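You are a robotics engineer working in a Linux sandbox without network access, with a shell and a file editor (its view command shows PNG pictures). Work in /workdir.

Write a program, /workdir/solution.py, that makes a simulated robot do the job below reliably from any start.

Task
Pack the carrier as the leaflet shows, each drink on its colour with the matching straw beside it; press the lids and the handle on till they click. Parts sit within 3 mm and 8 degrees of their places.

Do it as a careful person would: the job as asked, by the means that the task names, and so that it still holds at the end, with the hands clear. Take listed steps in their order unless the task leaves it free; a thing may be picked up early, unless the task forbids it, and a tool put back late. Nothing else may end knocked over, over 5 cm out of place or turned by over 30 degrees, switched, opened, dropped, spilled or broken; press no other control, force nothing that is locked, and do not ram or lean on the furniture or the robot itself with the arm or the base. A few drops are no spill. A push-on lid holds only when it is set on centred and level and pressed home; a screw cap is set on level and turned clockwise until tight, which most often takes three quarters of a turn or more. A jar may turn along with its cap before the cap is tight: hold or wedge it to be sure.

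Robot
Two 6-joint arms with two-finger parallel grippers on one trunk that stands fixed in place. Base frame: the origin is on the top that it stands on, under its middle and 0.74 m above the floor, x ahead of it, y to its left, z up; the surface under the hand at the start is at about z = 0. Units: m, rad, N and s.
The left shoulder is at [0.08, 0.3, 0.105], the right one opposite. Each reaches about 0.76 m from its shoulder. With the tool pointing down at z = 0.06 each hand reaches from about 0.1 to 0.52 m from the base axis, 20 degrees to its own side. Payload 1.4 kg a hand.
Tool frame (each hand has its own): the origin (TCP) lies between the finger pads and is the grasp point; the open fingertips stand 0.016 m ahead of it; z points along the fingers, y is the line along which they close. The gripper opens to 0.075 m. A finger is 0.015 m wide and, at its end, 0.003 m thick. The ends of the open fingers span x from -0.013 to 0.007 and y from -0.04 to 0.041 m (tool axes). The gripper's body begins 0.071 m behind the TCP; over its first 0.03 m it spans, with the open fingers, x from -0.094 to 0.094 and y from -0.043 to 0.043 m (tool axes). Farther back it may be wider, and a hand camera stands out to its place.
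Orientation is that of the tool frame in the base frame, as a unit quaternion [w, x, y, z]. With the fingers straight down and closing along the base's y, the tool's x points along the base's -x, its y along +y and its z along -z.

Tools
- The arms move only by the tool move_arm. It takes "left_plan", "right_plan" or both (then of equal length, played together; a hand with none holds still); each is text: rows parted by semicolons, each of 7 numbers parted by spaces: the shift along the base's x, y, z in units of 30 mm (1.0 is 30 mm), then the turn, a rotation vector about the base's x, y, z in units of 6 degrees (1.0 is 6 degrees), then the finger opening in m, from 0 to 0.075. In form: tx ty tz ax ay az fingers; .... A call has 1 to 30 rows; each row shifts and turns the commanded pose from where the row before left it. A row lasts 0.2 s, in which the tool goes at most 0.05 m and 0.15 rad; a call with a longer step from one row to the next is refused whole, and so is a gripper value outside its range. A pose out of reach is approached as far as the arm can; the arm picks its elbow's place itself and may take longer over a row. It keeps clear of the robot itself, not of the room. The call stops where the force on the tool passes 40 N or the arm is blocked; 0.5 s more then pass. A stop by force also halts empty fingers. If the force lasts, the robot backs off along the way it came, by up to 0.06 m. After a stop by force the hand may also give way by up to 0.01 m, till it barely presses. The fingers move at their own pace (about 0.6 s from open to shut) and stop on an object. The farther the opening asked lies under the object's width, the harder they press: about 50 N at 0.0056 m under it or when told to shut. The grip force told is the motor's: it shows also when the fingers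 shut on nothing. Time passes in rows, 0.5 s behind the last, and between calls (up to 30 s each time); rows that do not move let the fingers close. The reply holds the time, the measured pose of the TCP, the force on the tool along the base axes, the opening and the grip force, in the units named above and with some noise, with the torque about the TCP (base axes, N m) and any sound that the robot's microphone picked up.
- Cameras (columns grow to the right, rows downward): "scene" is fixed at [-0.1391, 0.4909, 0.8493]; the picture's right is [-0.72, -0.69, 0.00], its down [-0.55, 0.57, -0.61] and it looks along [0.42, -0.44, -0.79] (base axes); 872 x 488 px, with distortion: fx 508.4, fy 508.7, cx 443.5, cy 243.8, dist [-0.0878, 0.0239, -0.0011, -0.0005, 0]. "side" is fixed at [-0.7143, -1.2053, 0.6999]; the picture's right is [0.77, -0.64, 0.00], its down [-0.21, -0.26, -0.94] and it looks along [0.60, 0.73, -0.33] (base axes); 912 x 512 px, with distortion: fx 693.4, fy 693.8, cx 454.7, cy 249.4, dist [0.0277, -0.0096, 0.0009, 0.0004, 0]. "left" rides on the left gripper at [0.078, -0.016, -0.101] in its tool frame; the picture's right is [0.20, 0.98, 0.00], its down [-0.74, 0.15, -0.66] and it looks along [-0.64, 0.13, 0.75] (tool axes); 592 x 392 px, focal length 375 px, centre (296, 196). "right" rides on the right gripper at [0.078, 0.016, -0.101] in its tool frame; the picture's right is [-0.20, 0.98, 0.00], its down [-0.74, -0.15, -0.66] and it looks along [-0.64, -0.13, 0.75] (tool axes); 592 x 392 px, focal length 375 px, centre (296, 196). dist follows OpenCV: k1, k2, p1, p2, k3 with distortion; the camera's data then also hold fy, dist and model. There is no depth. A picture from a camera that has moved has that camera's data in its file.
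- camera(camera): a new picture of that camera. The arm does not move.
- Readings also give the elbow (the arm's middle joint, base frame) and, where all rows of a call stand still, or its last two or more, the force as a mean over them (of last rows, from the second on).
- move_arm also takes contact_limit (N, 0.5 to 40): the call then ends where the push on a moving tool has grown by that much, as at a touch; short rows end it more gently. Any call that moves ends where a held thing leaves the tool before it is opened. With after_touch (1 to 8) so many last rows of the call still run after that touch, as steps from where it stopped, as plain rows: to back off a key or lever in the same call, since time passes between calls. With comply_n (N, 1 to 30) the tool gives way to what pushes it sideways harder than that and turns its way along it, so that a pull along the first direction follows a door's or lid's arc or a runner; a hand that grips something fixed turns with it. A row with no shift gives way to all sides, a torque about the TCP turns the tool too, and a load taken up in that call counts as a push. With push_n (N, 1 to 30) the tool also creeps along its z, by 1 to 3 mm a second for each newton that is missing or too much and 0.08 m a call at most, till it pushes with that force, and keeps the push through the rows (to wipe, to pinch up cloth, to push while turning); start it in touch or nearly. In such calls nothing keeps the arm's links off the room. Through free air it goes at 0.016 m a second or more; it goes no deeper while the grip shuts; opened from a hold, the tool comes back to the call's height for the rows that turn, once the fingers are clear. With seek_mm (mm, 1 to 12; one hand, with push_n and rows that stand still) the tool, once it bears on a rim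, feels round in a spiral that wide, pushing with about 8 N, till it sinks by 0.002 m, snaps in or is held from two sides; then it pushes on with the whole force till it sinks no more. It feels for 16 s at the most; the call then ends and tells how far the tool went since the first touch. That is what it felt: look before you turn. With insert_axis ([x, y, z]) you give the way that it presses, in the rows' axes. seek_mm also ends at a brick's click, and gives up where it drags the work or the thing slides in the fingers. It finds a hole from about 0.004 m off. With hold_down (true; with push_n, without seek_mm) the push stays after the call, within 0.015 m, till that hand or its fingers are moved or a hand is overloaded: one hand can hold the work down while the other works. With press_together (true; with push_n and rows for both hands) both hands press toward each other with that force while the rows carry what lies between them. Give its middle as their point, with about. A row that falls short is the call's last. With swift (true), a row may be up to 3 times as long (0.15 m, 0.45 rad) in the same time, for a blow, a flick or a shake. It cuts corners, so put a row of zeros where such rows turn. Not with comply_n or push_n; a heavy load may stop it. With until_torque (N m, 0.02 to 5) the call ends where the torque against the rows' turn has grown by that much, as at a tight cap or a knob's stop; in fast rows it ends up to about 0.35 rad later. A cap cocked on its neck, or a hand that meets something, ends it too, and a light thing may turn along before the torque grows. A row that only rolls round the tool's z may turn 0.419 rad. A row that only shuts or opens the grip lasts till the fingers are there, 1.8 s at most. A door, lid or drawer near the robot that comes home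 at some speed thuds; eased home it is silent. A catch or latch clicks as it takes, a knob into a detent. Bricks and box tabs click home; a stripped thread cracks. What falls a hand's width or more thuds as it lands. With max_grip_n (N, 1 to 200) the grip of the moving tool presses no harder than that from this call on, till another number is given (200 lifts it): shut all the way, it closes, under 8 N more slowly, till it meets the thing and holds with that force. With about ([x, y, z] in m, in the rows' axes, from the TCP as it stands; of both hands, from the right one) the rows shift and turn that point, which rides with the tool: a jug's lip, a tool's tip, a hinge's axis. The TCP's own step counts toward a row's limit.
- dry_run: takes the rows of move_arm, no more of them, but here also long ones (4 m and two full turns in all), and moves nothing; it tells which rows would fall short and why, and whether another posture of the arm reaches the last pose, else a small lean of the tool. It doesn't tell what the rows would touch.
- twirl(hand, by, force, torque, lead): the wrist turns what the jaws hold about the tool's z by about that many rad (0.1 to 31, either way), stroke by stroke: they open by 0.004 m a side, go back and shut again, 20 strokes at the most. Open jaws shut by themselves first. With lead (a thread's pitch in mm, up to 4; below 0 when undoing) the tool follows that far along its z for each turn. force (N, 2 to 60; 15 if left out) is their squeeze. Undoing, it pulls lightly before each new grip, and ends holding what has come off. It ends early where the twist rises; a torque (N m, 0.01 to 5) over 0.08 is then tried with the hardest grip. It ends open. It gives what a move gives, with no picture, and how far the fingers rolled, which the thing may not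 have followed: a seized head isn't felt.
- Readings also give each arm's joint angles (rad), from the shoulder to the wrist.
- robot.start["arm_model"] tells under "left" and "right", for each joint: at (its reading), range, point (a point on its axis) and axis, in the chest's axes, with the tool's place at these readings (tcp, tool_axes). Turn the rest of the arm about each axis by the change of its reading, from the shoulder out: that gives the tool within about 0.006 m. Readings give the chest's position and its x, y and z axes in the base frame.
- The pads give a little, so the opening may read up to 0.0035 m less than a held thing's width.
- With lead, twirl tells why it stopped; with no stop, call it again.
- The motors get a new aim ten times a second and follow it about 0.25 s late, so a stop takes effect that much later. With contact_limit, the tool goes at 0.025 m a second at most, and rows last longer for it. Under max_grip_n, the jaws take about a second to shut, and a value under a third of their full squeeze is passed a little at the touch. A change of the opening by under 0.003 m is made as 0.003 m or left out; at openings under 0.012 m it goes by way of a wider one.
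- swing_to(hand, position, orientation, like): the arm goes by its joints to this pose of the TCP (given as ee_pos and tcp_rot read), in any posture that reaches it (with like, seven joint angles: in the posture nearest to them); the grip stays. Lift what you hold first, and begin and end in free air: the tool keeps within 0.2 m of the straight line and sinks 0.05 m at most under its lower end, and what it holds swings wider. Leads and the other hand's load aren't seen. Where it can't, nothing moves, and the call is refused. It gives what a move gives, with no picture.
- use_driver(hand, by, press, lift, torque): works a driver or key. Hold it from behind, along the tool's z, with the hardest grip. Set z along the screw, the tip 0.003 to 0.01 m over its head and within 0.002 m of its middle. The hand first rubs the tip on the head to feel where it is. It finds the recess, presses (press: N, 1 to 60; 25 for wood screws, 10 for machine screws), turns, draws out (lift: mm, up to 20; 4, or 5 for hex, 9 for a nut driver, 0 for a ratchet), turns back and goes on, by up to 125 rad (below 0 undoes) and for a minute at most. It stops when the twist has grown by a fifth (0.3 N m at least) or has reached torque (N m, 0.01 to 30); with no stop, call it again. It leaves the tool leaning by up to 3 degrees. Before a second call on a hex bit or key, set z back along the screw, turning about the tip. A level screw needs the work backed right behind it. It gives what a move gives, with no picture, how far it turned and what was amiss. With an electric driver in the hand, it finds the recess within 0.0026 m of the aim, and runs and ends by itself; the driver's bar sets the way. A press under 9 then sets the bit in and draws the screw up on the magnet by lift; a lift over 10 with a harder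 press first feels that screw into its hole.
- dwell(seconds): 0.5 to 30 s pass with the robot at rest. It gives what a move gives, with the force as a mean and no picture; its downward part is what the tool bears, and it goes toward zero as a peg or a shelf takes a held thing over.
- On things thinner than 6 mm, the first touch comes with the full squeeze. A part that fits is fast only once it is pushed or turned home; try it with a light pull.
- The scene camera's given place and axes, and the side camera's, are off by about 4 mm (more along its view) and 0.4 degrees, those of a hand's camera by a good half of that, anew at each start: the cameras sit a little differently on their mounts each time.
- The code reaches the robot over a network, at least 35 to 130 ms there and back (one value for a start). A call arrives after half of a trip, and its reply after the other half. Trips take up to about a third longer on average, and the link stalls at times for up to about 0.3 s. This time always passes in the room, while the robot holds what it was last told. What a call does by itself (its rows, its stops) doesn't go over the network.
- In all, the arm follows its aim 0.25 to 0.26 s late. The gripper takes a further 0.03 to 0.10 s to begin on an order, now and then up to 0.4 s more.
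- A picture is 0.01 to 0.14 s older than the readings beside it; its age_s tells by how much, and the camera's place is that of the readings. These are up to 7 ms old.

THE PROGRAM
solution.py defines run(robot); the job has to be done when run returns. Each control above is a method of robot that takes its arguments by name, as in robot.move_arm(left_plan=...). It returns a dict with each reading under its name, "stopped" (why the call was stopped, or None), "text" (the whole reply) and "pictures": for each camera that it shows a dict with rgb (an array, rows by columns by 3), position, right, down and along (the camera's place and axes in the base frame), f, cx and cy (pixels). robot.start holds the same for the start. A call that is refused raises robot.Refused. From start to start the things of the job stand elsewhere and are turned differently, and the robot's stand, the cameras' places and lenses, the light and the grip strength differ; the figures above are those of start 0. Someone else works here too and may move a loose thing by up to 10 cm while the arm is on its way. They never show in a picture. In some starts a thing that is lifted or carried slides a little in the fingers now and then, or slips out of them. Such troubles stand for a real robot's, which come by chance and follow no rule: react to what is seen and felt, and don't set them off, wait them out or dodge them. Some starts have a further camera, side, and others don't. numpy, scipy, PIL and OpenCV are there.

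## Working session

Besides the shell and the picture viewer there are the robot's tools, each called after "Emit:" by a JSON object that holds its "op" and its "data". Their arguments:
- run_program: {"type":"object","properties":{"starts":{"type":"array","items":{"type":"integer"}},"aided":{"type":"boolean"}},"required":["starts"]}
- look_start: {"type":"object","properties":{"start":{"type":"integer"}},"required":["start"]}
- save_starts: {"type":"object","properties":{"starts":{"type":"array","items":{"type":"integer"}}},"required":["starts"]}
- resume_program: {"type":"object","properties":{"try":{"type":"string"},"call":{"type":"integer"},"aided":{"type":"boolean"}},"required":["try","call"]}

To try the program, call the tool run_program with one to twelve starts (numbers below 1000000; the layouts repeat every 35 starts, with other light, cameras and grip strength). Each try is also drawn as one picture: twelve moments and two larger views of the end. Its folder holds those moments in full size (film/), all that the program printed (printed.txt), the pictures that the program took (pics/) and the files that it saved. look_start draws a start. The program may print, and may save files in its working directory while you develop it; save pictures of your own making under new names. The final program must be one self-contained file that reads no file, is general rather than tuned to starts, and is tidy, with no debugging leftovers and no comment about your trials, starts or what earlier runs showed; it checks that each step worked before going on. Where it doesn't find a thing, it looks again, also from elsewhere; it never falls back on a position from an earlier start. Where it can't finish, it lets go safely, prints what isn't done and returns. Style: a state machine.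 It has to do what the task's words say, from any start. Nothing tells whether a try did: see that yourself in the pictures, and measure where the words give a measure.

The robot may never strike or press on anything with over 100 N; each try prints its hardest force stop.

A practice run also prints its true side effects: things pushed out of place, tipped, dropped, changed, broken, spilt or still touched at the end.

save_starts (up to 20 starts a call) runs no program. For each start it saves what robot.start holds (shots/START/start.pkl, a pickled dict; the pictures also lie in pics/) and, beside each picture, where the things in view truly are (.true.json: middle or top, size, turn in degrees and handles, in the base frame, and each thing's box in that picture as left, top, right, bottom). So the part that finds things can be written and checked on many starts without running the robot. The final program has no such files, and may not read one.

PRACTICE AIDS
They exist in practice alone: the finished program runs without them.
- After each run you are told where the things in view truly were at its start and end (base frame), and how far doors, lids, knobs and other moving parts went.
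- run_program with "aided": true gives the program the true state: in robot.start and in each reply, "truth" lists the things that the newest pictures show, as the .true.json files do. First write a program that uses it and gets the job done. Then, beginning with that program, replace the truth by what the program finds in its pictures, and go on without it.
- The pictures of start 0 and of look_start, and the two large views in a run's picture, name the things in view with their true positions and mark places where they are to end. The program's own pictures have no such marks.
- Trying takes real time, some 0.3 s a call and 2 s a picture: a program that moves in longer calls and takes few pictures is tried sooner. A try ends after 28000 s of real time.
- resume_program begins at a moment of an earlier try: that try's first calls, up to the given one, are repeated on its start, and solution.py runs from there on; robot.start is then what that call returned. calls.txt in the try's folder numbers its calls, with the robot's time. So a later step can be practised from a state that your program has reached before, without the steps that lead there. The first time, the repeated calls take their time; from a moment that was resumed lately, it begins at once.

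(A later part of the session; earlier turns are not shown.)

```bash
cd /workdir; wc -l src/* *.py
```

```text
   208 src/p1_geometry.py
   107 src/p2_parts.py
   307 src/p3_vision.py
   103 src/p4_arm.py
   309 src/p5_belief.py
   227 src/p6_plan.py
    82 src/p7_pilot.py
   288 src/p8_job.py
    10 an1.py
    15 an10.py
    16 an11.py
    14 an12.py
     5 an13.py
    24 an14.py
    13 an15.py
    16 an2.py
    30 an3.py
    12 an4.py
     4 an5.py
    19 an6.py
    45 an7.py
     8 an8.py
    13 an9.py
   109 ba.py
    25 ba2.py
     3 dev.py
    35 devlib.py
    13 e1.py
    20 e2.py
    27 e3.py
    42 e4.py
    38 e5.py
    10 ed.py
    57 explib.py
    41 fit2.py
    30 fit3.py
    48 fitfinger.py
    63 fitshape.py
    33 kin.py
    14 lg.py
     6 mk.py
    17 mont.py
     4 ov.py
    45 reach.py
    47 rp.py
  1761 solution.py
    14 t1.py
     8 tags.py
    91 tail.py
    20 tb.py
    28 tplan.py
    20 vis0.py
  4544 total
```

```bash
cd /workdir; cat src/p1_geometry* src/p2_parts*
```

```text
"""Pack the drinks carrier as its leaflet shows.

The hand cameras' pictures are matched against outlines of the known parts. One Kalman filter turns
the matches into the poses of all parts and a calibration of both arms. Grips and routes are planned
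against that belief, and a state machine takes the parts in the leaflet's order, checking each step.
Lengths are in metres and angles in radians, except where a table says millimetres or degrees.
"""
import itertools
from dataclasses import dataclass, field
from enum import Enum

import cv2
import numpy as np
from scipy.ndimage import gaussian_filter1d, maximum_filter1d
from scipy.sparse.csgraph import dijkstra
from scipy.spatial import ConvexHull
from scipy.spatial.transform import Rotation

MM = 0.001
DEG = np.pi / 180
X_AXIS, Y_AXIS, UP = np.eye(3)
RANDOM = np.random.default_rng(0)
norm = np.linalg.norm
inverse = np.linalg.inv


# ---------------------------------------------------------------- poses and solids

def pose(place=(0, 0, 0), turn=(0, 0, 0)):
    """4x4 poses from places and rotation vectors."""
    place, turn = np.broadcast_arrays(np.asarray(place, float), np.asarray(turn, float))
    result = np.zeros(place.shape[:-1] + (4, 4))
    result[..., :3, :3] = Rotation.from_rotvec(np.array(turn).reshape(-1, 3)).as_matrix().reshape(place.shape + (3,))
    result[..., :3, 3] = place
    result[..., 3, 3] = 1
    return result


def frame(x, y, z, place):
    """4x4 poses from three axes and a place."""
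    result = np.zeros(np.shape(place)[:-1] + (4, 4))
    result[..., :3, :] = np.stack(np.broadcast_arrays(x, y, z, place), -1)
    result[..., 3, 3] = 1
    return result


def about(axis, angles):
    return pose(turn=np.multiply.outer(angles, axis))


def step(twist):
    return pose(twist[..., :3], twist[..., 3:])


def twist_of(change):
    return np.r_[change[:3, 3], Rotation.from_matrix(change[:3, :3]).as_rotvec()]


def apply(where, points):
    return points @ np.swapaxes(where[..., :3, :3], -1, -2) + where[..., None, :3, 3]


def adjoint(where):
    """Carries a twist (shift, turn) from the frame `where` into its parent frame."""
    axes = where[:3, :3]
    return np.block([[axes, np.cross(where[:3, 3], axes.T).T], [np.zeros((3, 3)), axes]])


def step_rates(parent, twist):
    """The twists in the outer frame that the six numbers of `twist` give the pose parent @ step(twist)."""
    return np.c_[adjoint(parent)[:, :3], adjoint(parent @ pose(twist[:3], twist[3:] / 2))[:, 3:]]


def unit(vectors):
    return vectors / np.maximum(norm(vectors, axis=-1, keepdims=True), 1e-12)


def spread(shift_mm, turn_deg):
    """Covariance of a twist."""
    return np.diag(np.r_[np.broadcast_to(shift_mm, 3) * MM, np.broadcast_to(turn_deg, 3) * DEG] ** 2)


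def thinned(points, spacing):
    """Indices of one point from each cell of a grid."""
    return np.sort(np.unique(np.floor(points / spacing).astype(int), axis=0, return_index=True)[1])


class Solid:
    """A convex body: its corners, bounding planes and points spread over its skin. One with a colour is
    looked for in pictures; `look` tells how its outline shows, if not by that colour ("" for not at all)."""

    def __init__(self, corners_mm, colour=None, look=None):
        self.colour, self.look = colour, colour if look is None else look
        self.corners = np.asarray(corners_mm, float) * MM
        hull = ConvexHull(self.corners)
        faces = self.corners[hull.simplices]
        areas = norm(np.cross(faces[:, 1] - faces[:, 0], faces[:, 2] - faces[:, 0]), axis=1)
        bevels = unit(np.array([n for n in itertools.product((0, -1, 1), repeat=3) if any(n)], float))
        normals = []
        for normal in np.vstack([hull.equations[np.argsort(-areas)[:100], :3], bevels]):
            if not normals or (np.array(normals) @ normal).max() < 0.975:
                normals.append(normal)
        self.normals = np.array(normals)
        self.offsets = (self.corners @ self.normals.T).max(0)
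        self.middle = (self.corners.min(0) + self.corners.max(0)) / 2
        self.radius = norm(self.corners - self.middle, axis=1).max()
        count = int(areas.sum() / (4 * MM) ** 2)
        shares = RANDOM.dirichlet([0.5] * 3, count)[..., None]
        skin = np.vstack([self.corners, (faces[RANDOM.choice(len(faces), count, p=areas / areas.sum())] * shares).sum(1)])
        self.skin = skin[thinned(skin - self.middle, 9 * MM)]

    def gap(self, points):
        """How far the points lie outside (never more than their true distance)."""
        return (points @ self.normals.T - self.offsets).max(-1)

    def crossed(self, start, ends, grow=0.0, reach=1.0):
        """Whether the lines from start to the ends, scaled by reach, pass through the body."""
        outside = self.normals @ start - self.offsets - grow
        rate = (ends - start) @ self.normals.T
        at = -outside / np.where(np.abs(rate) < 1e-12, 1e-12, rate)
        return np.where(rate < 0, at, 0).max(1) < np.where(rate >= 0, at, reach).min(1).clip(None, reach)


def lathe(profile, colour=None, look=None, at=(0, 0)):
    """A round solid from (radius, height) pairs in mm."""
    angles = np.arange(48) * 2 * np.pi / 48
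    return Solid([(at[0] + r * np.cos(a), at[1] + r * np.sin(a), z) for r, z in profile for a in angles], colour, look)


def block(low, high, rounding=0.0, colour=None, look=None):
    """A box between two corners in mm, its edges rounded by one radius or one for each axis."""
    low, high = np.array(low, float) + rounding, np.array(high, float) - rounding
    octant = np.unique(unit(np.array([n for n in itertools.product((0, 1, 2), repeat=3) if any(n)], float)), axis=0)
    corners = [np.where(side, high + octant * rounding, low - octant * rounding) for side in itertools.product((0, 1), repeat=3)]
    return Solid(np.unique(np.vstack(corners).round(3), axis=0), colour, look)


def loop(middle, half, rounding):
    """Points and outward normals, about 3 mm apart, round a level rounded rectangle given in mm."""
    angles = np.arange(64) * 2 * np.pi / 64 + np.pi / 64
    ways = np.c_[np.cos(angles), np.sin(angles)]
    corners = np.sign(ways) * (np.array(half, float) - rounding) + ways * rounding
    corners = np.vstack([corners, corners[:1]])
    run = np.r_[0, norm(np.diff(corners, axis=0), axis=1).cumsum()]
    at = np.linspace(0, run[-1], int(run[-1] / 3), endpoint=False)
    here, ahead, behind = (np.stack([np.interp(at + d, run, c, period=run[-1]) for c in corners.T], 1) for d in (0, 0.5, -0.5))
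    return (np.c_[here, 0 * at] + middle) * MM, unit(np.cross(np.c_[ahead - behind, 0 * at], UP))


# ---------------------------------------------------------------- the arms' build

UPPER_ARM, FOREARM, FOREARM_RISE, WRIST, HAND, CRANK, SHOULDER_OUT = 0.264, 0.245, 0.06, 0.074, 0.1663, 0.044, 0.02
JOINTS = [0, 1, 3, 4, 5, 6]
JOINT_ZERO = np.array([0, 0, 0, 0, np.pi / 2, 0])
JOINT_SIGN = {"left": np.array([-1, 1, 1, 1, 1, -1]), "right": np.array([1, 1, 1, 1, -1, 1])}


def forward(q):
    """Tool poses over the arm's base, and the joints' axes and places, for joint angles of any batch shape."""
    sin, cos = np.sin(q)[..., None], np.cos(q)[..., None]
    out = cos[..., 0, :] * X_AXIS + sin[..., 0, :] * Y_AXIS
    side = np.cross(UP, out)

    def pitched(angle):
        return np.sin(angle)[..., None] * out + np.cos(angle)[..., None] * UP

    _, upper, fore, wrist = np.moveaxis(np.cumsum(q[..., :4] * [0, 1, 1, 1], -1), -1, 0)
    shoulder = SHOULDER_OUT * out
    elbow = shoulder + UPPER_ARM * pitched(upper)
    bend = elbow + FOREARM * pitched(fore) + FOREARM_RISE * pitched(fore - np.pi / 2)
    swivel = bend + WRIST * pitched(wrist)
    under = pitched(wrist + np.pi / 2)
    z = cos[..., 4, :] * pitched(wrist) + sin[..., 4, :] * side
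    x = cos[..., 5, :] * under + sin[..., 5, :] * np.cross(z, under)
    axes = np.stack([UP + 0 * out, side, side, side, -under, z], -2)
    places = np.stack([0 * out, shoulder, elbow, bend, swivel, swivel], -2)
    return frame(x, np.cross(z, x), z, swivel + HAND * z + CRANK * x), axes, places


def backward(tool):
    """Joint angles for tool poses over the arm's base; NaN where out of reach."""
    x, z = tool[..., :3, 0], tool[..., :3, 2]
    swivel = tool[..., :3, 3] - HAND * z - CRANK * x
    heading = np.arctan2(swivel[..., 1], swivel[..., 0])
    out = np.stack([np.cos(heading), np.sin(heading), 0 * heading], -1)
    wrist = np.pi / 2 + np.arctan2(-z[..., 2], (z * out).sum(-1))
    ahead = (swivel * out).sum(-1) - SHOULDER_OUT - WRIST * np.sin(wrist)
    above = swivel[..., 2] - WRIST * np.cos(wrist)
    span = np.hypot(FOREARM, FOREARM_RISE)
    folded = (ahead ** 2 + above ** 2 - UPPER_ARM ** 2 - span ** 2) / (2 * UPPER_ARM * span)
    fold = np.arccos(np.where(np.abs(folded) < 0.98, folded, np.nan))
    upper = np.arctan2(ahead, above) - np.arctan2(span * np.sin(fold), UPPER_ARM + span * np.cos(fold))
    elbow = fold + np.arctan2(FOREARM_RISE, FOREARM)
    under = np.cos(wrist)[..., None] * out - np.sin(wrist)[..., None] * UP
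    swing = np.arcsin(np.clip((z * np.cross(UP, out)).sum(-1), -1, 1))
    roll = np.arctan2((x * np.cross(z, under)).sum(-1), (x * under).sum(-1))
    return np.stack([heading, upper, elbow, wrist - upper - elbow, swing, roll], -1)


def weight_torque(q):
    """Rough torque of the arm's own weight on each joint, by which the links sag."""
    tool, axes, places = forward(q)
    loads = [(1, 1.2, places[..., 1:3, :].mean(-2)), (2, 1.0, places[..., 2:4, :].mean(-2)), (3, 0.4, places[..., 4, :]),
             (4, 0.4, places[..., 5, :]), (5, 0.7, (tool @ [0.05, 0, -0.1, 1])[..., :3])]
    return sum((np.arange(6) <= joint) * mass * 9.81 * (np.cross(UP, at[..., None, :] - places) * axes).sum(-1)
               for joint, mass, at in loads)


# ---------------------------------------------------------------- the hand and the parts (mm)

OPEN = 0.075
CAMERA_PLACE, CAMERA_ALONG = np.array([0.078, -0.0162, -0.101]), unit(np.array([-0.6427, 0.1332, 0.7544]))
FINGER_CUTS = [(14.9, 6.4, -4.2, 0, 2.8), (2.2, 7.5, -15.9, 0, 2.9), (-12.7, 6.9, -29.2, 0.8, 7.4), (-55.1, 6.8, -66.2, 3.2, 25.2),
               (-71, 7.5, -66, 3.2, 24.8)]


def camera_mount(side):
    mirror = [1, 1 if side == "left" else -1, 1]
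    along = CAMERA_ALONG * mirror
    right = unit(np.cross(UP, along)) * -1
    return frame(right, np.cross(along, right), along, CAMERA_PLACE * mirror)


def finger(sign, cuts=FINGER_CUTS):
    """Blade and root of one finger, from cuts (z, x near, x far, y inner, y outer)."""
    return [Solid([(x, sign * y, z) for z, *xs, inner, outer in part for x in xs for y in (inner, outer)], "grey")
            for part in (cuts[:3], cuts[2:])]


def palm(side):
    y = -16 if side == "left" else 16
    return [block((-94, -45, -103), (11, 45, -69)), lathe([(33, -100), (33, -185)], at=(-44, 0)),
            block((0, y - 10, -112), (70, y + 10, -92)), block((62, y - 15, -117), (94, y + 15, -85))]


FINGERS = {sign: finger(sign) for sign in (-1, 1)}
PALMS = {side: palm(side) for side in JOINT_SIGN}

COLOURS = {"green": (1, 1), "blue": (1, -1), "yellow": (-1, -1), "pink": (-1, 1)}
FLOOR, TRAY = 7.7, 3.0
WELLS = {colour: (61 * x, 43 * y) for colour, (x, y) in COLOURS.items()}
SOCKETS = {colour: (111 * x, 66 * y) for colour, (x, y) in COLOURS.items()}
RIMS = ([((*at, 26.7), (26.7, 26.7), 26.7) for at in WELLS.values()] + [((*at, 43), (9.1, 9.1), 9.1) for at in SOCKETS.values()]
        + [((107, 0, 22.6), (17.1, 17.1), 17.1), ((0, 0, 24.7), (14.1, 38.1), 5.5)] + [((0, y, 22.8), (9.95, 8.9), 5.2) for y in (-68, 68)])


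def ring(middle, half, rounding):
    x, y, z = middle
    points = loop((x, y, 0), np.add(half, 1), rounding + 1)[0] / MM
    return Solid(np.vstack([points, points + z * UP]))


@dataclass(eq=False)
class Grip:
    """A place to hold a part (mm), the axis that the fingers close along, the width there, and how much it is disliked."""
    point: tuple
    axis: np.ndarray
    width: float
    cost: float = 0.0


@dataclass(eq=False)
class Kind:
    """A sort of part. Its frame has the origin under its middle and z up; the first solid is the one searched for."""
    name: str
    solids: list
    grips: list = field(default_factory=list)
    round: bool = True
    squeeze: float = 25.0                        # N
    max_tilt: float = 25 * DEG                   # while carried
    depth: float = 0.0                           # how far it goes down into its seat
    press: float = 0.0                           # N to press it home, if it clicks
    stand: list = field(default_factory=list)    # the sleeves it is handed out in
    rims: dict = field(default_factory=dict)     # level edges that are no part of its silhouette
    marks: dict = field(default_factory=dict)    # points of another colour

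    @property
    def foot(self):
        """Points on its lowest 25 mm."""
        skin = np.vstack([solid.skin for solid in self.solids])
        return skin[skin[:, 2] < 25 * MM]


def circles(*rings):
    """Points and outward normals of level circles, each given as (radius, height)."""
    return [np.vstack(column) for column in zip(*(loop((0, 0, z), (r, r), r) for r, z in rings))]


def drink(colour):
    solids = [lathe([(21.5, 1.1), (26.5, 76)], colour, "plain"), lathe([(26.5, 76), (27, 81.4)]), lathe([(20, 80), (23, 85)])]
    rims = {"plain": circles((26.1, 81.4)), "richer": circles((22.2, 21.2), (24.1, 51.15)), "paler": circles((22.9, 33.6), (24.8, 62.55))}
    return Kind("drink", solids, [Grip((0, 0, 72), Y_AXIS, 52)], squeeze=15, max_tilt=10 * DEG, depth=19 * MM, rims=rims)


def straw(colour):
    return Kind("straw", [lathe([(6, 0), (6, 150)], colour)], [Grip((0, 0, z), Y_AXIS, 12, (z - 70) / 100) for z in (70, 85, 100, 115, 135)],
                squeeze=15, max_tilt=50 * DEG, depth=35.3 * MM, stand=[lathe([(9.9, 0.3), (9.9, 30.2)], "grey")])


LID = Kind("lid", [lathe([(29.6, 0), (29.6, 8.3)], "white", "grey"), lathe([(21, 8), (17.8, 22.2)], "white", "grey")],
           [Grip((0, 0, z), Y_AXIS, 39, (z - 25) / 10) for z in (25.5, 28)], depth=6 * MM, press=32,
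           rims={"lit face": circles((17.8, 22.2), (29.7, 8.1))})
BOTTLE = Kind("bottle", [lathe([(14, 0), (14, 51), (10.5, 59)], "brown"), lathe([(9, 59), (9, 72)], "white")],
              [Grip((0, 0, 53), Y_AXIS, 28), Grip((0, 0, 76), Y_AXIS, 18, 1.0)], depth=15 * MM)
PACK = Kind("ice pack", [block((-11.2, -35.3, 0), (11.2, 35.3, 70), 5.5, "blue")], [Grip((0, 0, z), X_AXIS, 22, (z - 58) / 20) for z in (58, 68)],
            round=False, depth=17 * MM)
HANDLE = Kind("handle", [block((-9.2, -75, 125), (9.2, 75, 142.5), 5.3, "orange")]
              + [block((-7, y - 6, 0), (7, y + 6, 132), (2, 2, 0), "orange") for y in (-68, 68)],
              [Grip((0, y, 134), X_AXIS, 18, (y / 35) ** 2) for y in (0, -25, 25, -50, 50)] + [Grip((0, y, 134), UP, 17, 1 + (y / 35) ** 2) for y in (0, -30, 30)],
              round=False, squeeze=200, max_tilt=60 * DEG, depth=15 * MM, press=34, stand=[block((-11, y - 10, 0), (11, y + 10, 13)) for y in (-68, 68)])
CARRIER = Kind("carrier", [block((-129, -84, 0), (129, 84, 21.5), (11, 11, 0), "teal", "")] + [ring(*rim) for rim in RIMS], round=False,
               rims={"rim": [np.vstack(column) for column in zip(*(loop(*rim) for rim in RIMS))], "teal": loop((0, 0, 22), (128.6, 83.6), 11)},
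               marks={colour: loop((*at, FLOOR), (8, 8), 8)[0] for colour, at in WELLS.items()})
```

```bash
cd /workdir; cat src/p3_vision.py src/p4_arm.py
```

```text
# ---------------------------------------------------------------- matching outlines in a picture

# hue range in degrees, least saturation, least brightness relative to the picture's greys
SHADES = {"teal": (165, 200, 0.22, 0.15), "green": (90, 155, 0.22, 0.25), "blue": (198, 235, 0.25, 0.3),
          "pink": (295, 342, 0.17, 0.62), "yellow": (33, 66, 0.25, 0.5), "orange": (20, 46, 0.33, 0.4), "brown": (8, 36, 0.5, 0.2)}
PROFILE_STEP = 0.5
PICTURE_NOISE, SHAPE_NOISE = spread(0.2, 0.08), spread(0.3, 0.6)


def ramp(value, edge, width):
    return np.clip((value - edge) / width + 0.5, 0, 1)


class View:
    """A hand camera's picture with its colour cast taken out."""

    def __init__(self, picture):
        rgb = np.asarray(picture["rgb"], np.float32)
        self.focal = picture["f"]
        self.centre = np.array([picture["cx"], picture["cy"]]) - 0.5
        self.size = np.array(rgb.shape[1::-1])
        pixels = cv2.blur(rgb, (5, 5))[::4, ::4].reshape(-1, 3) + 1
        tint = pixels / pixels.mean(1, keepdims=True)
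        cast = np.ones(3, np.float32)
        for tolerance in (0.25, 0.12, 0.08):
            greys = (np.abs(tint / cast - 1).max(1) < tolerance) & (pixels.max(1) < 245)
            if greys.sum() > 200:
                cast = np.median(tint[greys], axis=0)
        self.rgb = rgb / cast
        self.level = np.clip(np.percentile(pixels[greys].mean(1), 75) if greys.any() else 140, 90, 170)
        self.hue, self.saturation, value = cv2.split(cv2.cvtColor(cv2.GaussianBlur(self.rgb, (0, 0), 0.8) / 255, cv2.COLOR_RGB2HSV))
        self.brightness = value * 255 / self.level
        self.masks = {}

    def mask(self, colour):
        """How well each pixel fits a colour, from 0 to 1."""
        if colour not in self.masks:
            if colour == "grey":
                fit = 1 - ramp(self.saturation, 0.3, 0.1)
            elif colour == "white":
                fit = (1 - ramp(self.saturation, 0.19, 0.08)) * ramp(self.brightness, 1.05, 0.25)
            else:
                low, high, saturation, brightness = SHADES[colour]
                fit = (ramp(self.hue, low, 8) * (1 - ramp(self.hue, high, 8)) * ramp(self.saturation, saturation, 0.1)
                       * ramp(self.brightness, brightness, 0.2))
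            self.masks[colour] = fit.astype(np.float32)
        return self.masks[colour]

    def project(self, points):
        return points[..., :2] / np.maximum(points[..., 2:], 0.005) * self.focal + self.centre

    def shows(self, points, border=3):
        pixels = self.project(points)
        return (points[..., 2] > 0.03) & ((pixels > border) & (pixels < self.size - 1 - border)).all(-1)

    @staticmethod
    def sample(image, pixels):
        pixels = pixels.astype(np.float32)
        return cv2.remap(image, pixels[..., 0], pixels[..., 1], cv2.INTER_LINEAR, borderMode=cv2.BORDER_REPLICATE)


def hidden(points, bodies, grow=1.5 * MM, reach=1.0, eye=np.zeros(3)):
    """Which points the bodies, given as (solid, pose), hide from the eye."""
    result = np.zeros(len(points), bool)
    ways = unit(points - eye)
    for solid, where in bodies:
        middle = where[:3, :3] @ solid.middle + where[:3, 3] - eye
        near = ~result & (middle @ middle - (ways @ middle).clip(0) ** 2 < (solid.radius + abs(grow)) ** 2)
        if near.any():
            axes, origin = where[:3, :3], where[:3, 3]
            result[near] = solid.crossed((eye - origin) @ axes, (points[near] - origin) @ axes, grow, reach)
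    return result


def silhouette(view, solid, where):
    """Points about 4 pixels apart on a solid's outline, and the outward normals in the picture."""
    corners = apply(where, solid.corners)
    if corners[:, 2].min() < 0.01:
        return np.zeros((0, 3)), np.zeros((0, 2))
    pixels = view.project(corners)
    order = cv2.convexHull(pixels.astype(np.float32), returnPoints=False)[:, 0]
    order = np.r_[order, order[0]]
    sides = np.diff(pixels[order], axis=0)
    run = np.r_[0, norm(sides, axis=1).cumsum()]
    at = np.arange(2, run[-1], 4.0)
    depths = 1 / np.interp(at, run, 1 / corners[order, 2])
    rays = np.stack([np.interp(at, run, c) for c in (corners[order] / corners[order, 2:]).T], 1)
    return rays * depths[:, None], unit(sides)[np.searchsorted(run, at) - 1] @ [[0, -1], [1, 0]]


@dataclass
class Outline:
    """A part's visible edge points in the camera's frame, each with the colour inside it or another of the looks below."""
    points: np.ndarray
    normals: np.ndarray
    colours: np.ndarray


def outline(view, solids, rims, where, others):
    parts = []
    for solid in solids:
        if solid.look:
            points, normals = silhouette(view, solid, where)
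            alike = [(s, where) for s in solids if s is not solid and s.colour == solid.colour]
            unlike = [(s, where) for s in solids if s.colour != solid.colour]
            keep = ~hidden(points, alike, 0.5 * MM, 10.0) & ~hidden(points, unlike, 0.0)
            parts.append((points[keep], normals[keep], np.full(keep.sum(), solid.look)))
    for look, (points, outward) in rims.items():
        along = view.project(apply(where, points + np.cross(outward, UP) * 0.1 * MM))
        points = apply(where, points)
        turned_away = (outward @ where[:3, :3].T * unit(points)).sum(1)
        if look in ("richer", "paler"):
            keep = turned_away < -0.3
        else:
            keep = ~hidden(points, [(s, where) for s in solids], -0.8 * MM) & (points @ where[:3, 2] < -0.2 * norm(points, axis=1))
            keep &= turned_away > (0.05 if look in SHADES else -1)
        parts.append((points[keep], (unit(along - view.project(points)) @ [[0, -1], [1, 0]])[keep], np.full(keep.sum(), look)))
    points, normals, colours = (np.concatenate(column) for column in zip(*parts))
    keep = view.shows(points)
    keep[keep] = ~hidden(points[keep], others)
    return Outline(points[keep], normals[keep], colours[keep])


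def edge_profiles(view, edge, reach):
    """For each edge point, how much the picture looks like that edge at each offset along its normal."""
    offsets = np.arange(-reach - 6, reach + 6.1, PROFILE_STEP)
    line = view.project(edge.points)[:, None] + offsets[:, None] * edge.normals[:, None]
    across = edge.normals[:, None] @ [[0, 1], [-1, 0]]
    rgb = sum(view.sample(view.rgb, line + shift * across) for shift in (-1.3, 0, 1.3)) / 3
    slope = norm(gaussian_filter1d(rgb, 1.4, axis=1, order=1), axis=2) / PROFILE_STEP / view.level
    result = np.zeros_like(slope)
    for colour in np.unique(edge.colours):
        rows = edge.colours == colour
        if colour == "rim":
            crest = (-gaussian_filter1d(np.log(rgb[rows].mean(2) + 15), 2, axis=1, order=2)).clip(0)
            result[rows] = crest / (crest + 0.015) * maximum_filter1d(view.sample(view.mask("teal"), line[rows]), 15, axis=1)
        elif colour == "plain":
            result[rows] = slope[rows] / (slope[rows] + 0.05)
        elif colour in ("richer", "paler"):
            chroma = np.ptp(rgb[rows], axis=2) / (rgb[rows].max(2) + 15)
            change = (gaussian_filter1d(chroma, 1.6, axis=1, order=1) * (1 if colour == "richer" else -1)).clip(0) / PROFILE_STEP
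            result[rows] = change / (change + 0.04)
        elif colour == "lit face":
            fall = (-gaussian_filter1d(rgb[rows].mean(2), 1.4, axis=1, order=1)).clip(0) / PROFILE_STEP / view.level
            result[rows] = fall / (fall + 0.05) * ramp(np.roll(rgb[rows].max(2), 4, 1) / view.level, 1.15, 0.3)
        else:
            fit = view.sample(view.mask(colour), line[rows])
            inside, outside = np.roll(maximum_filter1d(fit, 7, axis=1), 7, 1), np.roll(fit, -6, 1)
            weight = inside * (1 - (0 if colour == "grey" else 0.75) * outside)
            result[rows] = slope[rows] / (slope[rows] + 0.12) * gaussian_filter1d(maximum_filter1d(weight, 7, axis=1), 1, axis=1)
    result[~((line > 1) & (line < view.size - 2)).all(-1)] = 0
    return result[:, 12:-12]


def edge_rates(view, edge, where):
    """How many pixels each edge point moves along its normal for a twist of the part in its own frame."""
    points, normals = edge.points, edge.normals
    shift = np.c_[normals, -(normals * points[:, :2]).sum(1) / points[:, 2]] * view.focal / points[:, 2:]
    return np.c_[shift @ where[:3, :3], np.cross(points - where[:3, 3], shift) @ where[:3, :3]]


def peaks(profiles, expected, window):
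    """Offset and strength of the best edge near each expected offset."""
    reach = (profiles.shape[1] - 1) / 2 * PROFILE_STEP
    offsets = np.arange(profiles.shape[1]) * PROFILE_STEP - reach
    middle = profiles[:, 1:-1]
    tops = middle * (middle >= profiles[:, :-2]) * (middle > profiles[:, 2:])
    score = tops * np.exp(-0.5 * ((offsets[1:-1] - expected[:, None]) / window) ** 2)
    rows, best = np.arange(len(profiles)), score.argmax(1) + 1
    before, top, after = (profiles[rows, best + k] for k in (-1, 0, 1))
    shift = (0.5 * (before - after) / np.minimum(before - 2 * top + after, -1e-6)).clip(-0.5, 0.5)
    return offsets[best] + shift * PROFILE_STEP, tops[rows, best - 1]


def best_guess(profiles, rates, start):
    """Annealed random search for the deviation, in standard deviations, that puts most points on edges."""
    rows = np.arange(0, len(rates), len(rates) // 200 + 1)
    middle = profiles[:, 1:-1]
    tops = (middle * (middle >= profiles[:, :-2]) * (middle > profiles[:, 2:]))[rows]
    typical = norm(rates[rows], axis=1).mean()
    guesses = start[None] * 0
    for scale in (1.2, 0.5, 0.25, 0.12, 0.06):
        guesses = np.vstack([guesses, guesses[RANDOM.integers(len(guesses), size=900)] + scale * RANDOM.normal(size=(900, 6))])
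        blur = max(0.8, 0.15 * scale * typical) / PROFILE_STEP
        table = gaussian_filter1d(maximum_filter1d(tops, int(blur) * 2 + 1, axis=1), blur, axis=1)
        columns = np.rint((guesses - start) @ rates[rows].T / PROFILE_STEP + (tops.shape[1] - 1) / 2).astype(int)
        hits = table[np.arange(len(rows)), columns.clip(0, tops.shape[1] - 1)] * ((columns >= 0) & (columns < tops.shape[1]))
        score = hits.mean(1) * min(len(rates), 80) - 0.5 * (guesses ** 2).sum(1)
        guesses = guesses[np.argsort(-score)[:25]]
    return guesses[0]


@dataclass
class Match:
    """A part's pose in the camera's frame, and what the edges alone say about a twist from that pose."""
    where: np.ndarray
    information: np.ndarray
    pull: np.ndarray
    count: int
    support: float

    @property
    def merit(self):
        """How many more points lie on edges than would in clutter."""
        return self.count * (self.support - 0.6)


def match(view, solids, rims, expected, covariance, others, rough=False):
    """Fits a part's outline to the picture, starting from its expected pose. None if too little shows.
    A rough outline is trusted less, above all for its distance."""
    values, vectors = np.linalg.eigh(covariance)
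    root = vectors * np.sqrt(values.clip(0))
    deviation = np.zeros(6)
    for stage in range(4):
        where = expected @ step(root @ deviation)
        edge = outline(view, solids, rims, where, others)
        if len(edge.points) < 20:
            return None
        rates = edge_rates(view, edge, where)
        scaled = rates @ root
        unsure = np.percentile(norm(scaled, axis=1), 80)
        reach = int(np.clip((3 * unsure + 3, unsure + 3, 4, 4)[stage], 4, 60))
        profiles = edge_profiles(view, edge, reach)
        start = deviation
        if stage == 0 and unsure > 1:
            deviation = best_guess(profiles, scaled, start)
        design = np.c_[scaled, 0.35 * (edge.colours != "rim")]
        estimate = np.r_[deviation, 0]
        for window in ((5, 3), (4, 2.5), (2, 1.5), (1.5, 1.2))[stage]:
            offsets, strengths = peaks(profiles, design @ estimate - scaled @ start, window)
            for _ in range(3):
                misses = offsets - design @ estimate + scaled @ start
                weights = ramp(strengths, 0.3, 0.3) / (1 + (misses / (0.6 * window)) ** 2) ** 2
                weights /= max(0.36, 0.008 * weights.sum())
                normal = design.T @ (design * weights[:, None])
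                estimate = np.linalg.solve(normal + np.eye(7), design.T @ (weights * (offsets + scaled @ start)))
        deviation = estimate[:6]
    design = np.c_[rates, design[:, 6]]
    normal, pull = design.T @ (design * weights[:, None]), design.T @ (weights * offsets)
    share = normal[:6, 6] / (normal[6, 6] + 1)
    information, pull = normal[:6, :6] - np.outer(share, normal[6, :6]), pull[:6] - share * pull[6]
    middle = edge.points.mean(0)
    sight_line = np.r_[middle @ where[:3, :3], 0, 0, 0]
    to_part = adjoint(pose(apply(inverse(where), middle[None])[0]))
    noise = to_part @ (PICTURE_NOISE + rough * SHAPE_NOISE) @ to_part.T + rough * 0.012 ** 2 * np.outer(sight_line, sight_line)
    soften = inverse(np.eye(6) + information @ noise)
    return Match(where, soften @ information, soften @ pull, len(offsets), float(np.mean((strengths > 0.3) & (np.abs(misses) < 1.5))))


def colour_fill(view, kind, where, others):
    """The share of a part's visible body that has its colour; a half if little of it shows."""
    fits = []
    for solid in kind.solids:
        if solid.colour:
            points = apply(where, solid.middle + 0.8 * (solid.skin - solid.middle))
            points = points[view.shows(points)]
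            points = points[~hidden(points, others)]
            if len(points):
                fits += list(view.sample(view.mask(solid.colour), view.project(points)[None])[0])
    return (sum(fits) + 1.5) / (len(fits) + 3)


def colour_score(view, kind, poses, taken):
    """For poses in the camera's frame: how far the part's colours fill its outline, and stop at it."""
    def read(colour, points):
        pixels = view.project(points)
        known = view.shows(points) & (view.sample(taken, pixels) < 0.5)
        return np.where(known, view.sample(view.mask(colour), pixels), 0.25)

    inside, outside = [], []
    for solid in kind.solids:
        if solid.colour:
            skin = solid.skin[RANDOM.permutation(len(solid.skin))[:40]]
            inside.append(read(solid.colour, apply(poses, solid.middle + 0.8 * (skin - solid.middle))).mean(1))
            outward = solid.normals[(skin @ solid.normals.T - solid.offsets).argmax(1)]
            halo = apply(poses, skin + 7 * MM * outward)
            sideways = np.abs((unit(halo) * (outward @ poses[:, :3, :3].swapaxes(1, 2))).sum(-1)) < 0.45
            outside.append((read(solid.colour, halo) * sideways).sum(1) / (sideways.sum(1) + 1))
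    inside += [read(colour, apply(poses, points)).mean(1) for colour, points in kind.marks.items()]
    return np.mean(inside, 0) - 0.6 * outside[0]


def likely_poses(view, camera, kind, rests, taken):
    """The few poses on the table, in one of the resting poses given, that the part's colours suggest."""
    anchor = kind.solids[0]
    rows, columns = np.nonzero((view.mask(anchor.colour) * (1 - taken))[::4, ::4] > 0.5)
    rays = np.c_[(np.c_[columns, rows] * 4 - view.centre) / view.focal, np.ones(len(rows))] @ camera[:3, :3].T
    rays = rays[unit(rays)[:, 2] < -0.15]
    poses = []
    for rest in rests:
        middle = apply(rest, anchor.middle[None])[0]
        places = camera[:3, 3] + rays * (middle[2] - camera[2, 3]) / rays[:, 2:]
        places = places[(places[:, 0] > 0.03) & (places[:, 0] < 0.56) & (np.abs(places[:, 1]) < 0.85)] * [1, 1, 0]
        spins = np.zeros(1) if kind.round and rest[2, 2] ** 2 > 0.9 else np.arange(0, 180 if not kind.marks and rest[2, 2] > 0.9 else 360, 8) * DEG
        places = places[thinned(places, (3 if len(spins) == 1 else 9 if kind.marks else 6) * MM)]
        poses.append((pose(places)[:, None] @ about(UP, spins) @ pose(-middle * [1, 1, 0]) @ rest).reshape(-1, 4, 4))
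    poses = np.concatenate(poses)
    if not len(poses):
        return []
    scores = np.concatenate([colour_score(view, kind, inverse(camera) @ poses[k:k + 5000], taken) for k in range(0, len(poses), 5000)])
    best = []
    while len(best) < 4 and scores.max() > 0.3:
        best.append(poses[scores.argmax()])
        scores[norm(apply(poses, anchor.corners[::16]) - apply(best[-1], anchor.corners[::16]), axis=2).max(1) < 0.025] = 0
    return best


# ---------------------------------------------------------------- driving an arm

STIFFNESS = np.array([80, 80, 80, 10, 10, 10])
FRICTION_LAG = np.array([0.005, 0.016, 0.009, 0.009, 0.010, 0.008])
LEAST_SLIP = np.array([0.003, 0.004, 0.007, 0.005, 0.003, 0.004])
ROW_TIME, ROW_SHIFT, ROW_TURN = 0.2, 0.03, 6 * DEG


class Blocked(Exception):
    """A move was stopped or refused."""


class Arm:
    """One arm, steered in the joint angles that it reads. Friction keeps each joint behind its aim, so the aim
    leads the goal by FRICTION_LAG in the direction of travel, plus a bias that is learnt as the arm moves."""

    def __init__(self, robot, side):
        self.robot, self.side = robot, side
        model = robot.start["arm_model"][side]
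        self.base = np.multiply(model["point"][0], [1, 1, 0]) + robot.start["chest position"]
        self.limits = np.sort((np.array(model["range"])[JOINTS].T - JOINT_ZERO) * JOINT_SIGN[side], axis=0)
        self.mount = camera_mount(side)
        self.bias = np.zeros(6)
        self.jaws, self.heard = OPEN, ""
        self.read(robot.start)
        self.aim = self.q.copy()

    def read(self, reply):
        self.q = (np.array(reply[f"{self.side}_joint angles"])[JOINTS] - JOINT_ZERO) * JOINT_SIGN[self.side]
        tool, axes, places = forward(self.q)
        levers = np.cross(axes, tool[:3, 3] - places).T
        miss = reply[f"{self.side}_ee_pos"] - self.base - tool[:3, 3]
        self.q += levers.T @ np.linalg.solve(levers @ levers.T + 0.01 * np.eye(3), miss)
        self.opening = reply[f"{self.side}_opening"]
        self.force = np.array(reply.get(f"{self.side}_mean force", reply[f"{self.side}_wrist_force"]))

    def shoot(self):
        picture = self.robot.camera(camera=self.side)["pictures"][self.side]
        camera = frame(picture["right"], picture["down"], picture["along"], picture["position"] - self.base)
        q = backward(camera @ inverse(self.mount))
        if np.isfinite(q).all():
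            self.q = q
        return picture

    def send(self, aims, **options):
        """Plays joint aims, one to a row unless that would be too long a step."""
        knots = np.vstack([self.aim, np.clip(aims, self.limits[0] + 0.004, self.limits[1] - 0.004)])
        tools = forward(knots)[0]
        sizes = np.maximum(norm(np.diff(tools[:, :3, 3], axis=0), axis=1) / 0.045, norm(np.diff(tools[:, :3, :3], axis=0), axis=(1, 2)) / 0.19)
        aims = np.vstack([np.linspace(a, b, int(size) + 2)[1:] for a, b, size in zip(knots, knots[1:], sizes)])
        for first in range(0, len(aims), 30):
            batch = aims[first:first + 30]
            tools = forward(np.vstack([self.aim, batch]))[0]
            shifts = np.diff(tools[:, :3, 3], axis=0) / ROW_SHIFT
            turns = Rotation.from_matrix(tools[1:, :3, :3] @ tools[:-1, :3, :3].swapaxes(1, 2)).as_rotvec() / ROW_TURN
            rows = ";".join(" ".join(f"{number:.5f}" for number in (*row, self.jaws)) for row in np.c_[shifts, turns])
            try:
                reply = self.robot.move_arm(**{f"{self.side}_plan": rows}, **options)
            except self.robot.Refused as refusal:
                raise Blocked(f"the {self.side} arm refused a move: {refusal}") from None
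            self.read(reply)
            self.heard += reply["text"]
            self.aim = self.q.copy() if reply["stopped"] else batch[-1]
            if reply["stopped"]:
                raise Blocked(f"the {self.side} arm stopped: {reply['stopped']}")

    def follow(self, path, speed, rest=1):
        """Goes along a path of joint angles, starting and ending gently."""
        knots = np.vstack([self.q, path])
        fine = np.vstack([np.linspace(a, b, 12, endpoint=False) for a, b in zip(knots, knots[1:])] + [knots[-1]])
        tools = forward(fine)[0]
        lengths = np.max([norm(np.diff(tools[:, :3, 3], axis=0), axis=1), 0.2 * norm(np.diff(tools[:, :3, :3], axis=0), axis=(1, 2)),
                          0.25 * np.abs(np.diff(fine, axis=0)).max(1)], axis=0)
        run = np.r_[0, (lengths + 1e-9).cumsum()]
        count = int(run[-1] / (speed * ROW_TIME)) + 1
        pace = np.convolve(np.ones(count), [1, 1, 1] if count > 2 else [1])
        goals = np.stack([np.interp(pace.cumsum() / pace.sum() * run[-1], run, joint) for joint in fine.T], 1)
        aims, last, lead = [], self.q, self.aim - self.q
        for goal in goals:
            moving = np.abs(goal - last) > 0.002
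            lead = np.where(moving, self.bias + FRICTION_LAG * np.sign(goal - last), lead)
            last = np.where(moving, goal, last)
            aims.append(last + lead)
        self.send(np.array(aims + aims[-1:] * rest))

    def creep(self, change):
        """Turns the joints with a non-zero change by about that much, and learns from how far they went."""
        goal, way = self.q + change, np.sign(change)
        aim = goal + self.bias + FRICTION_LAG * way
        aim = np.where((aim - self.aim) * way > LEAST_SLIP, aim, self.aim + LEAST_SLIP * way)
        self.send(aim[None])
        slipped = (self.q - goal + change) * way > 0.002
        self.bias += 0.3 * slipped * (aim - self.q - FRICTION_LAG * way - self.bias).clip(-0.012, 0.012)

    def relax(self):
        """Takes the strain off the joints where they are."""
        self.send(np.linspace(self.aim, self.q + self.bias, int(np.abs(self.aim - self.q).max() / 0.02) + 2)[1:])

    def set_jaws(self, opening, force=200):
        self.jaws = float(np.clip(opening, 0, OPEN))
        self.send(self.aim[None], max_grip_n=force)
```

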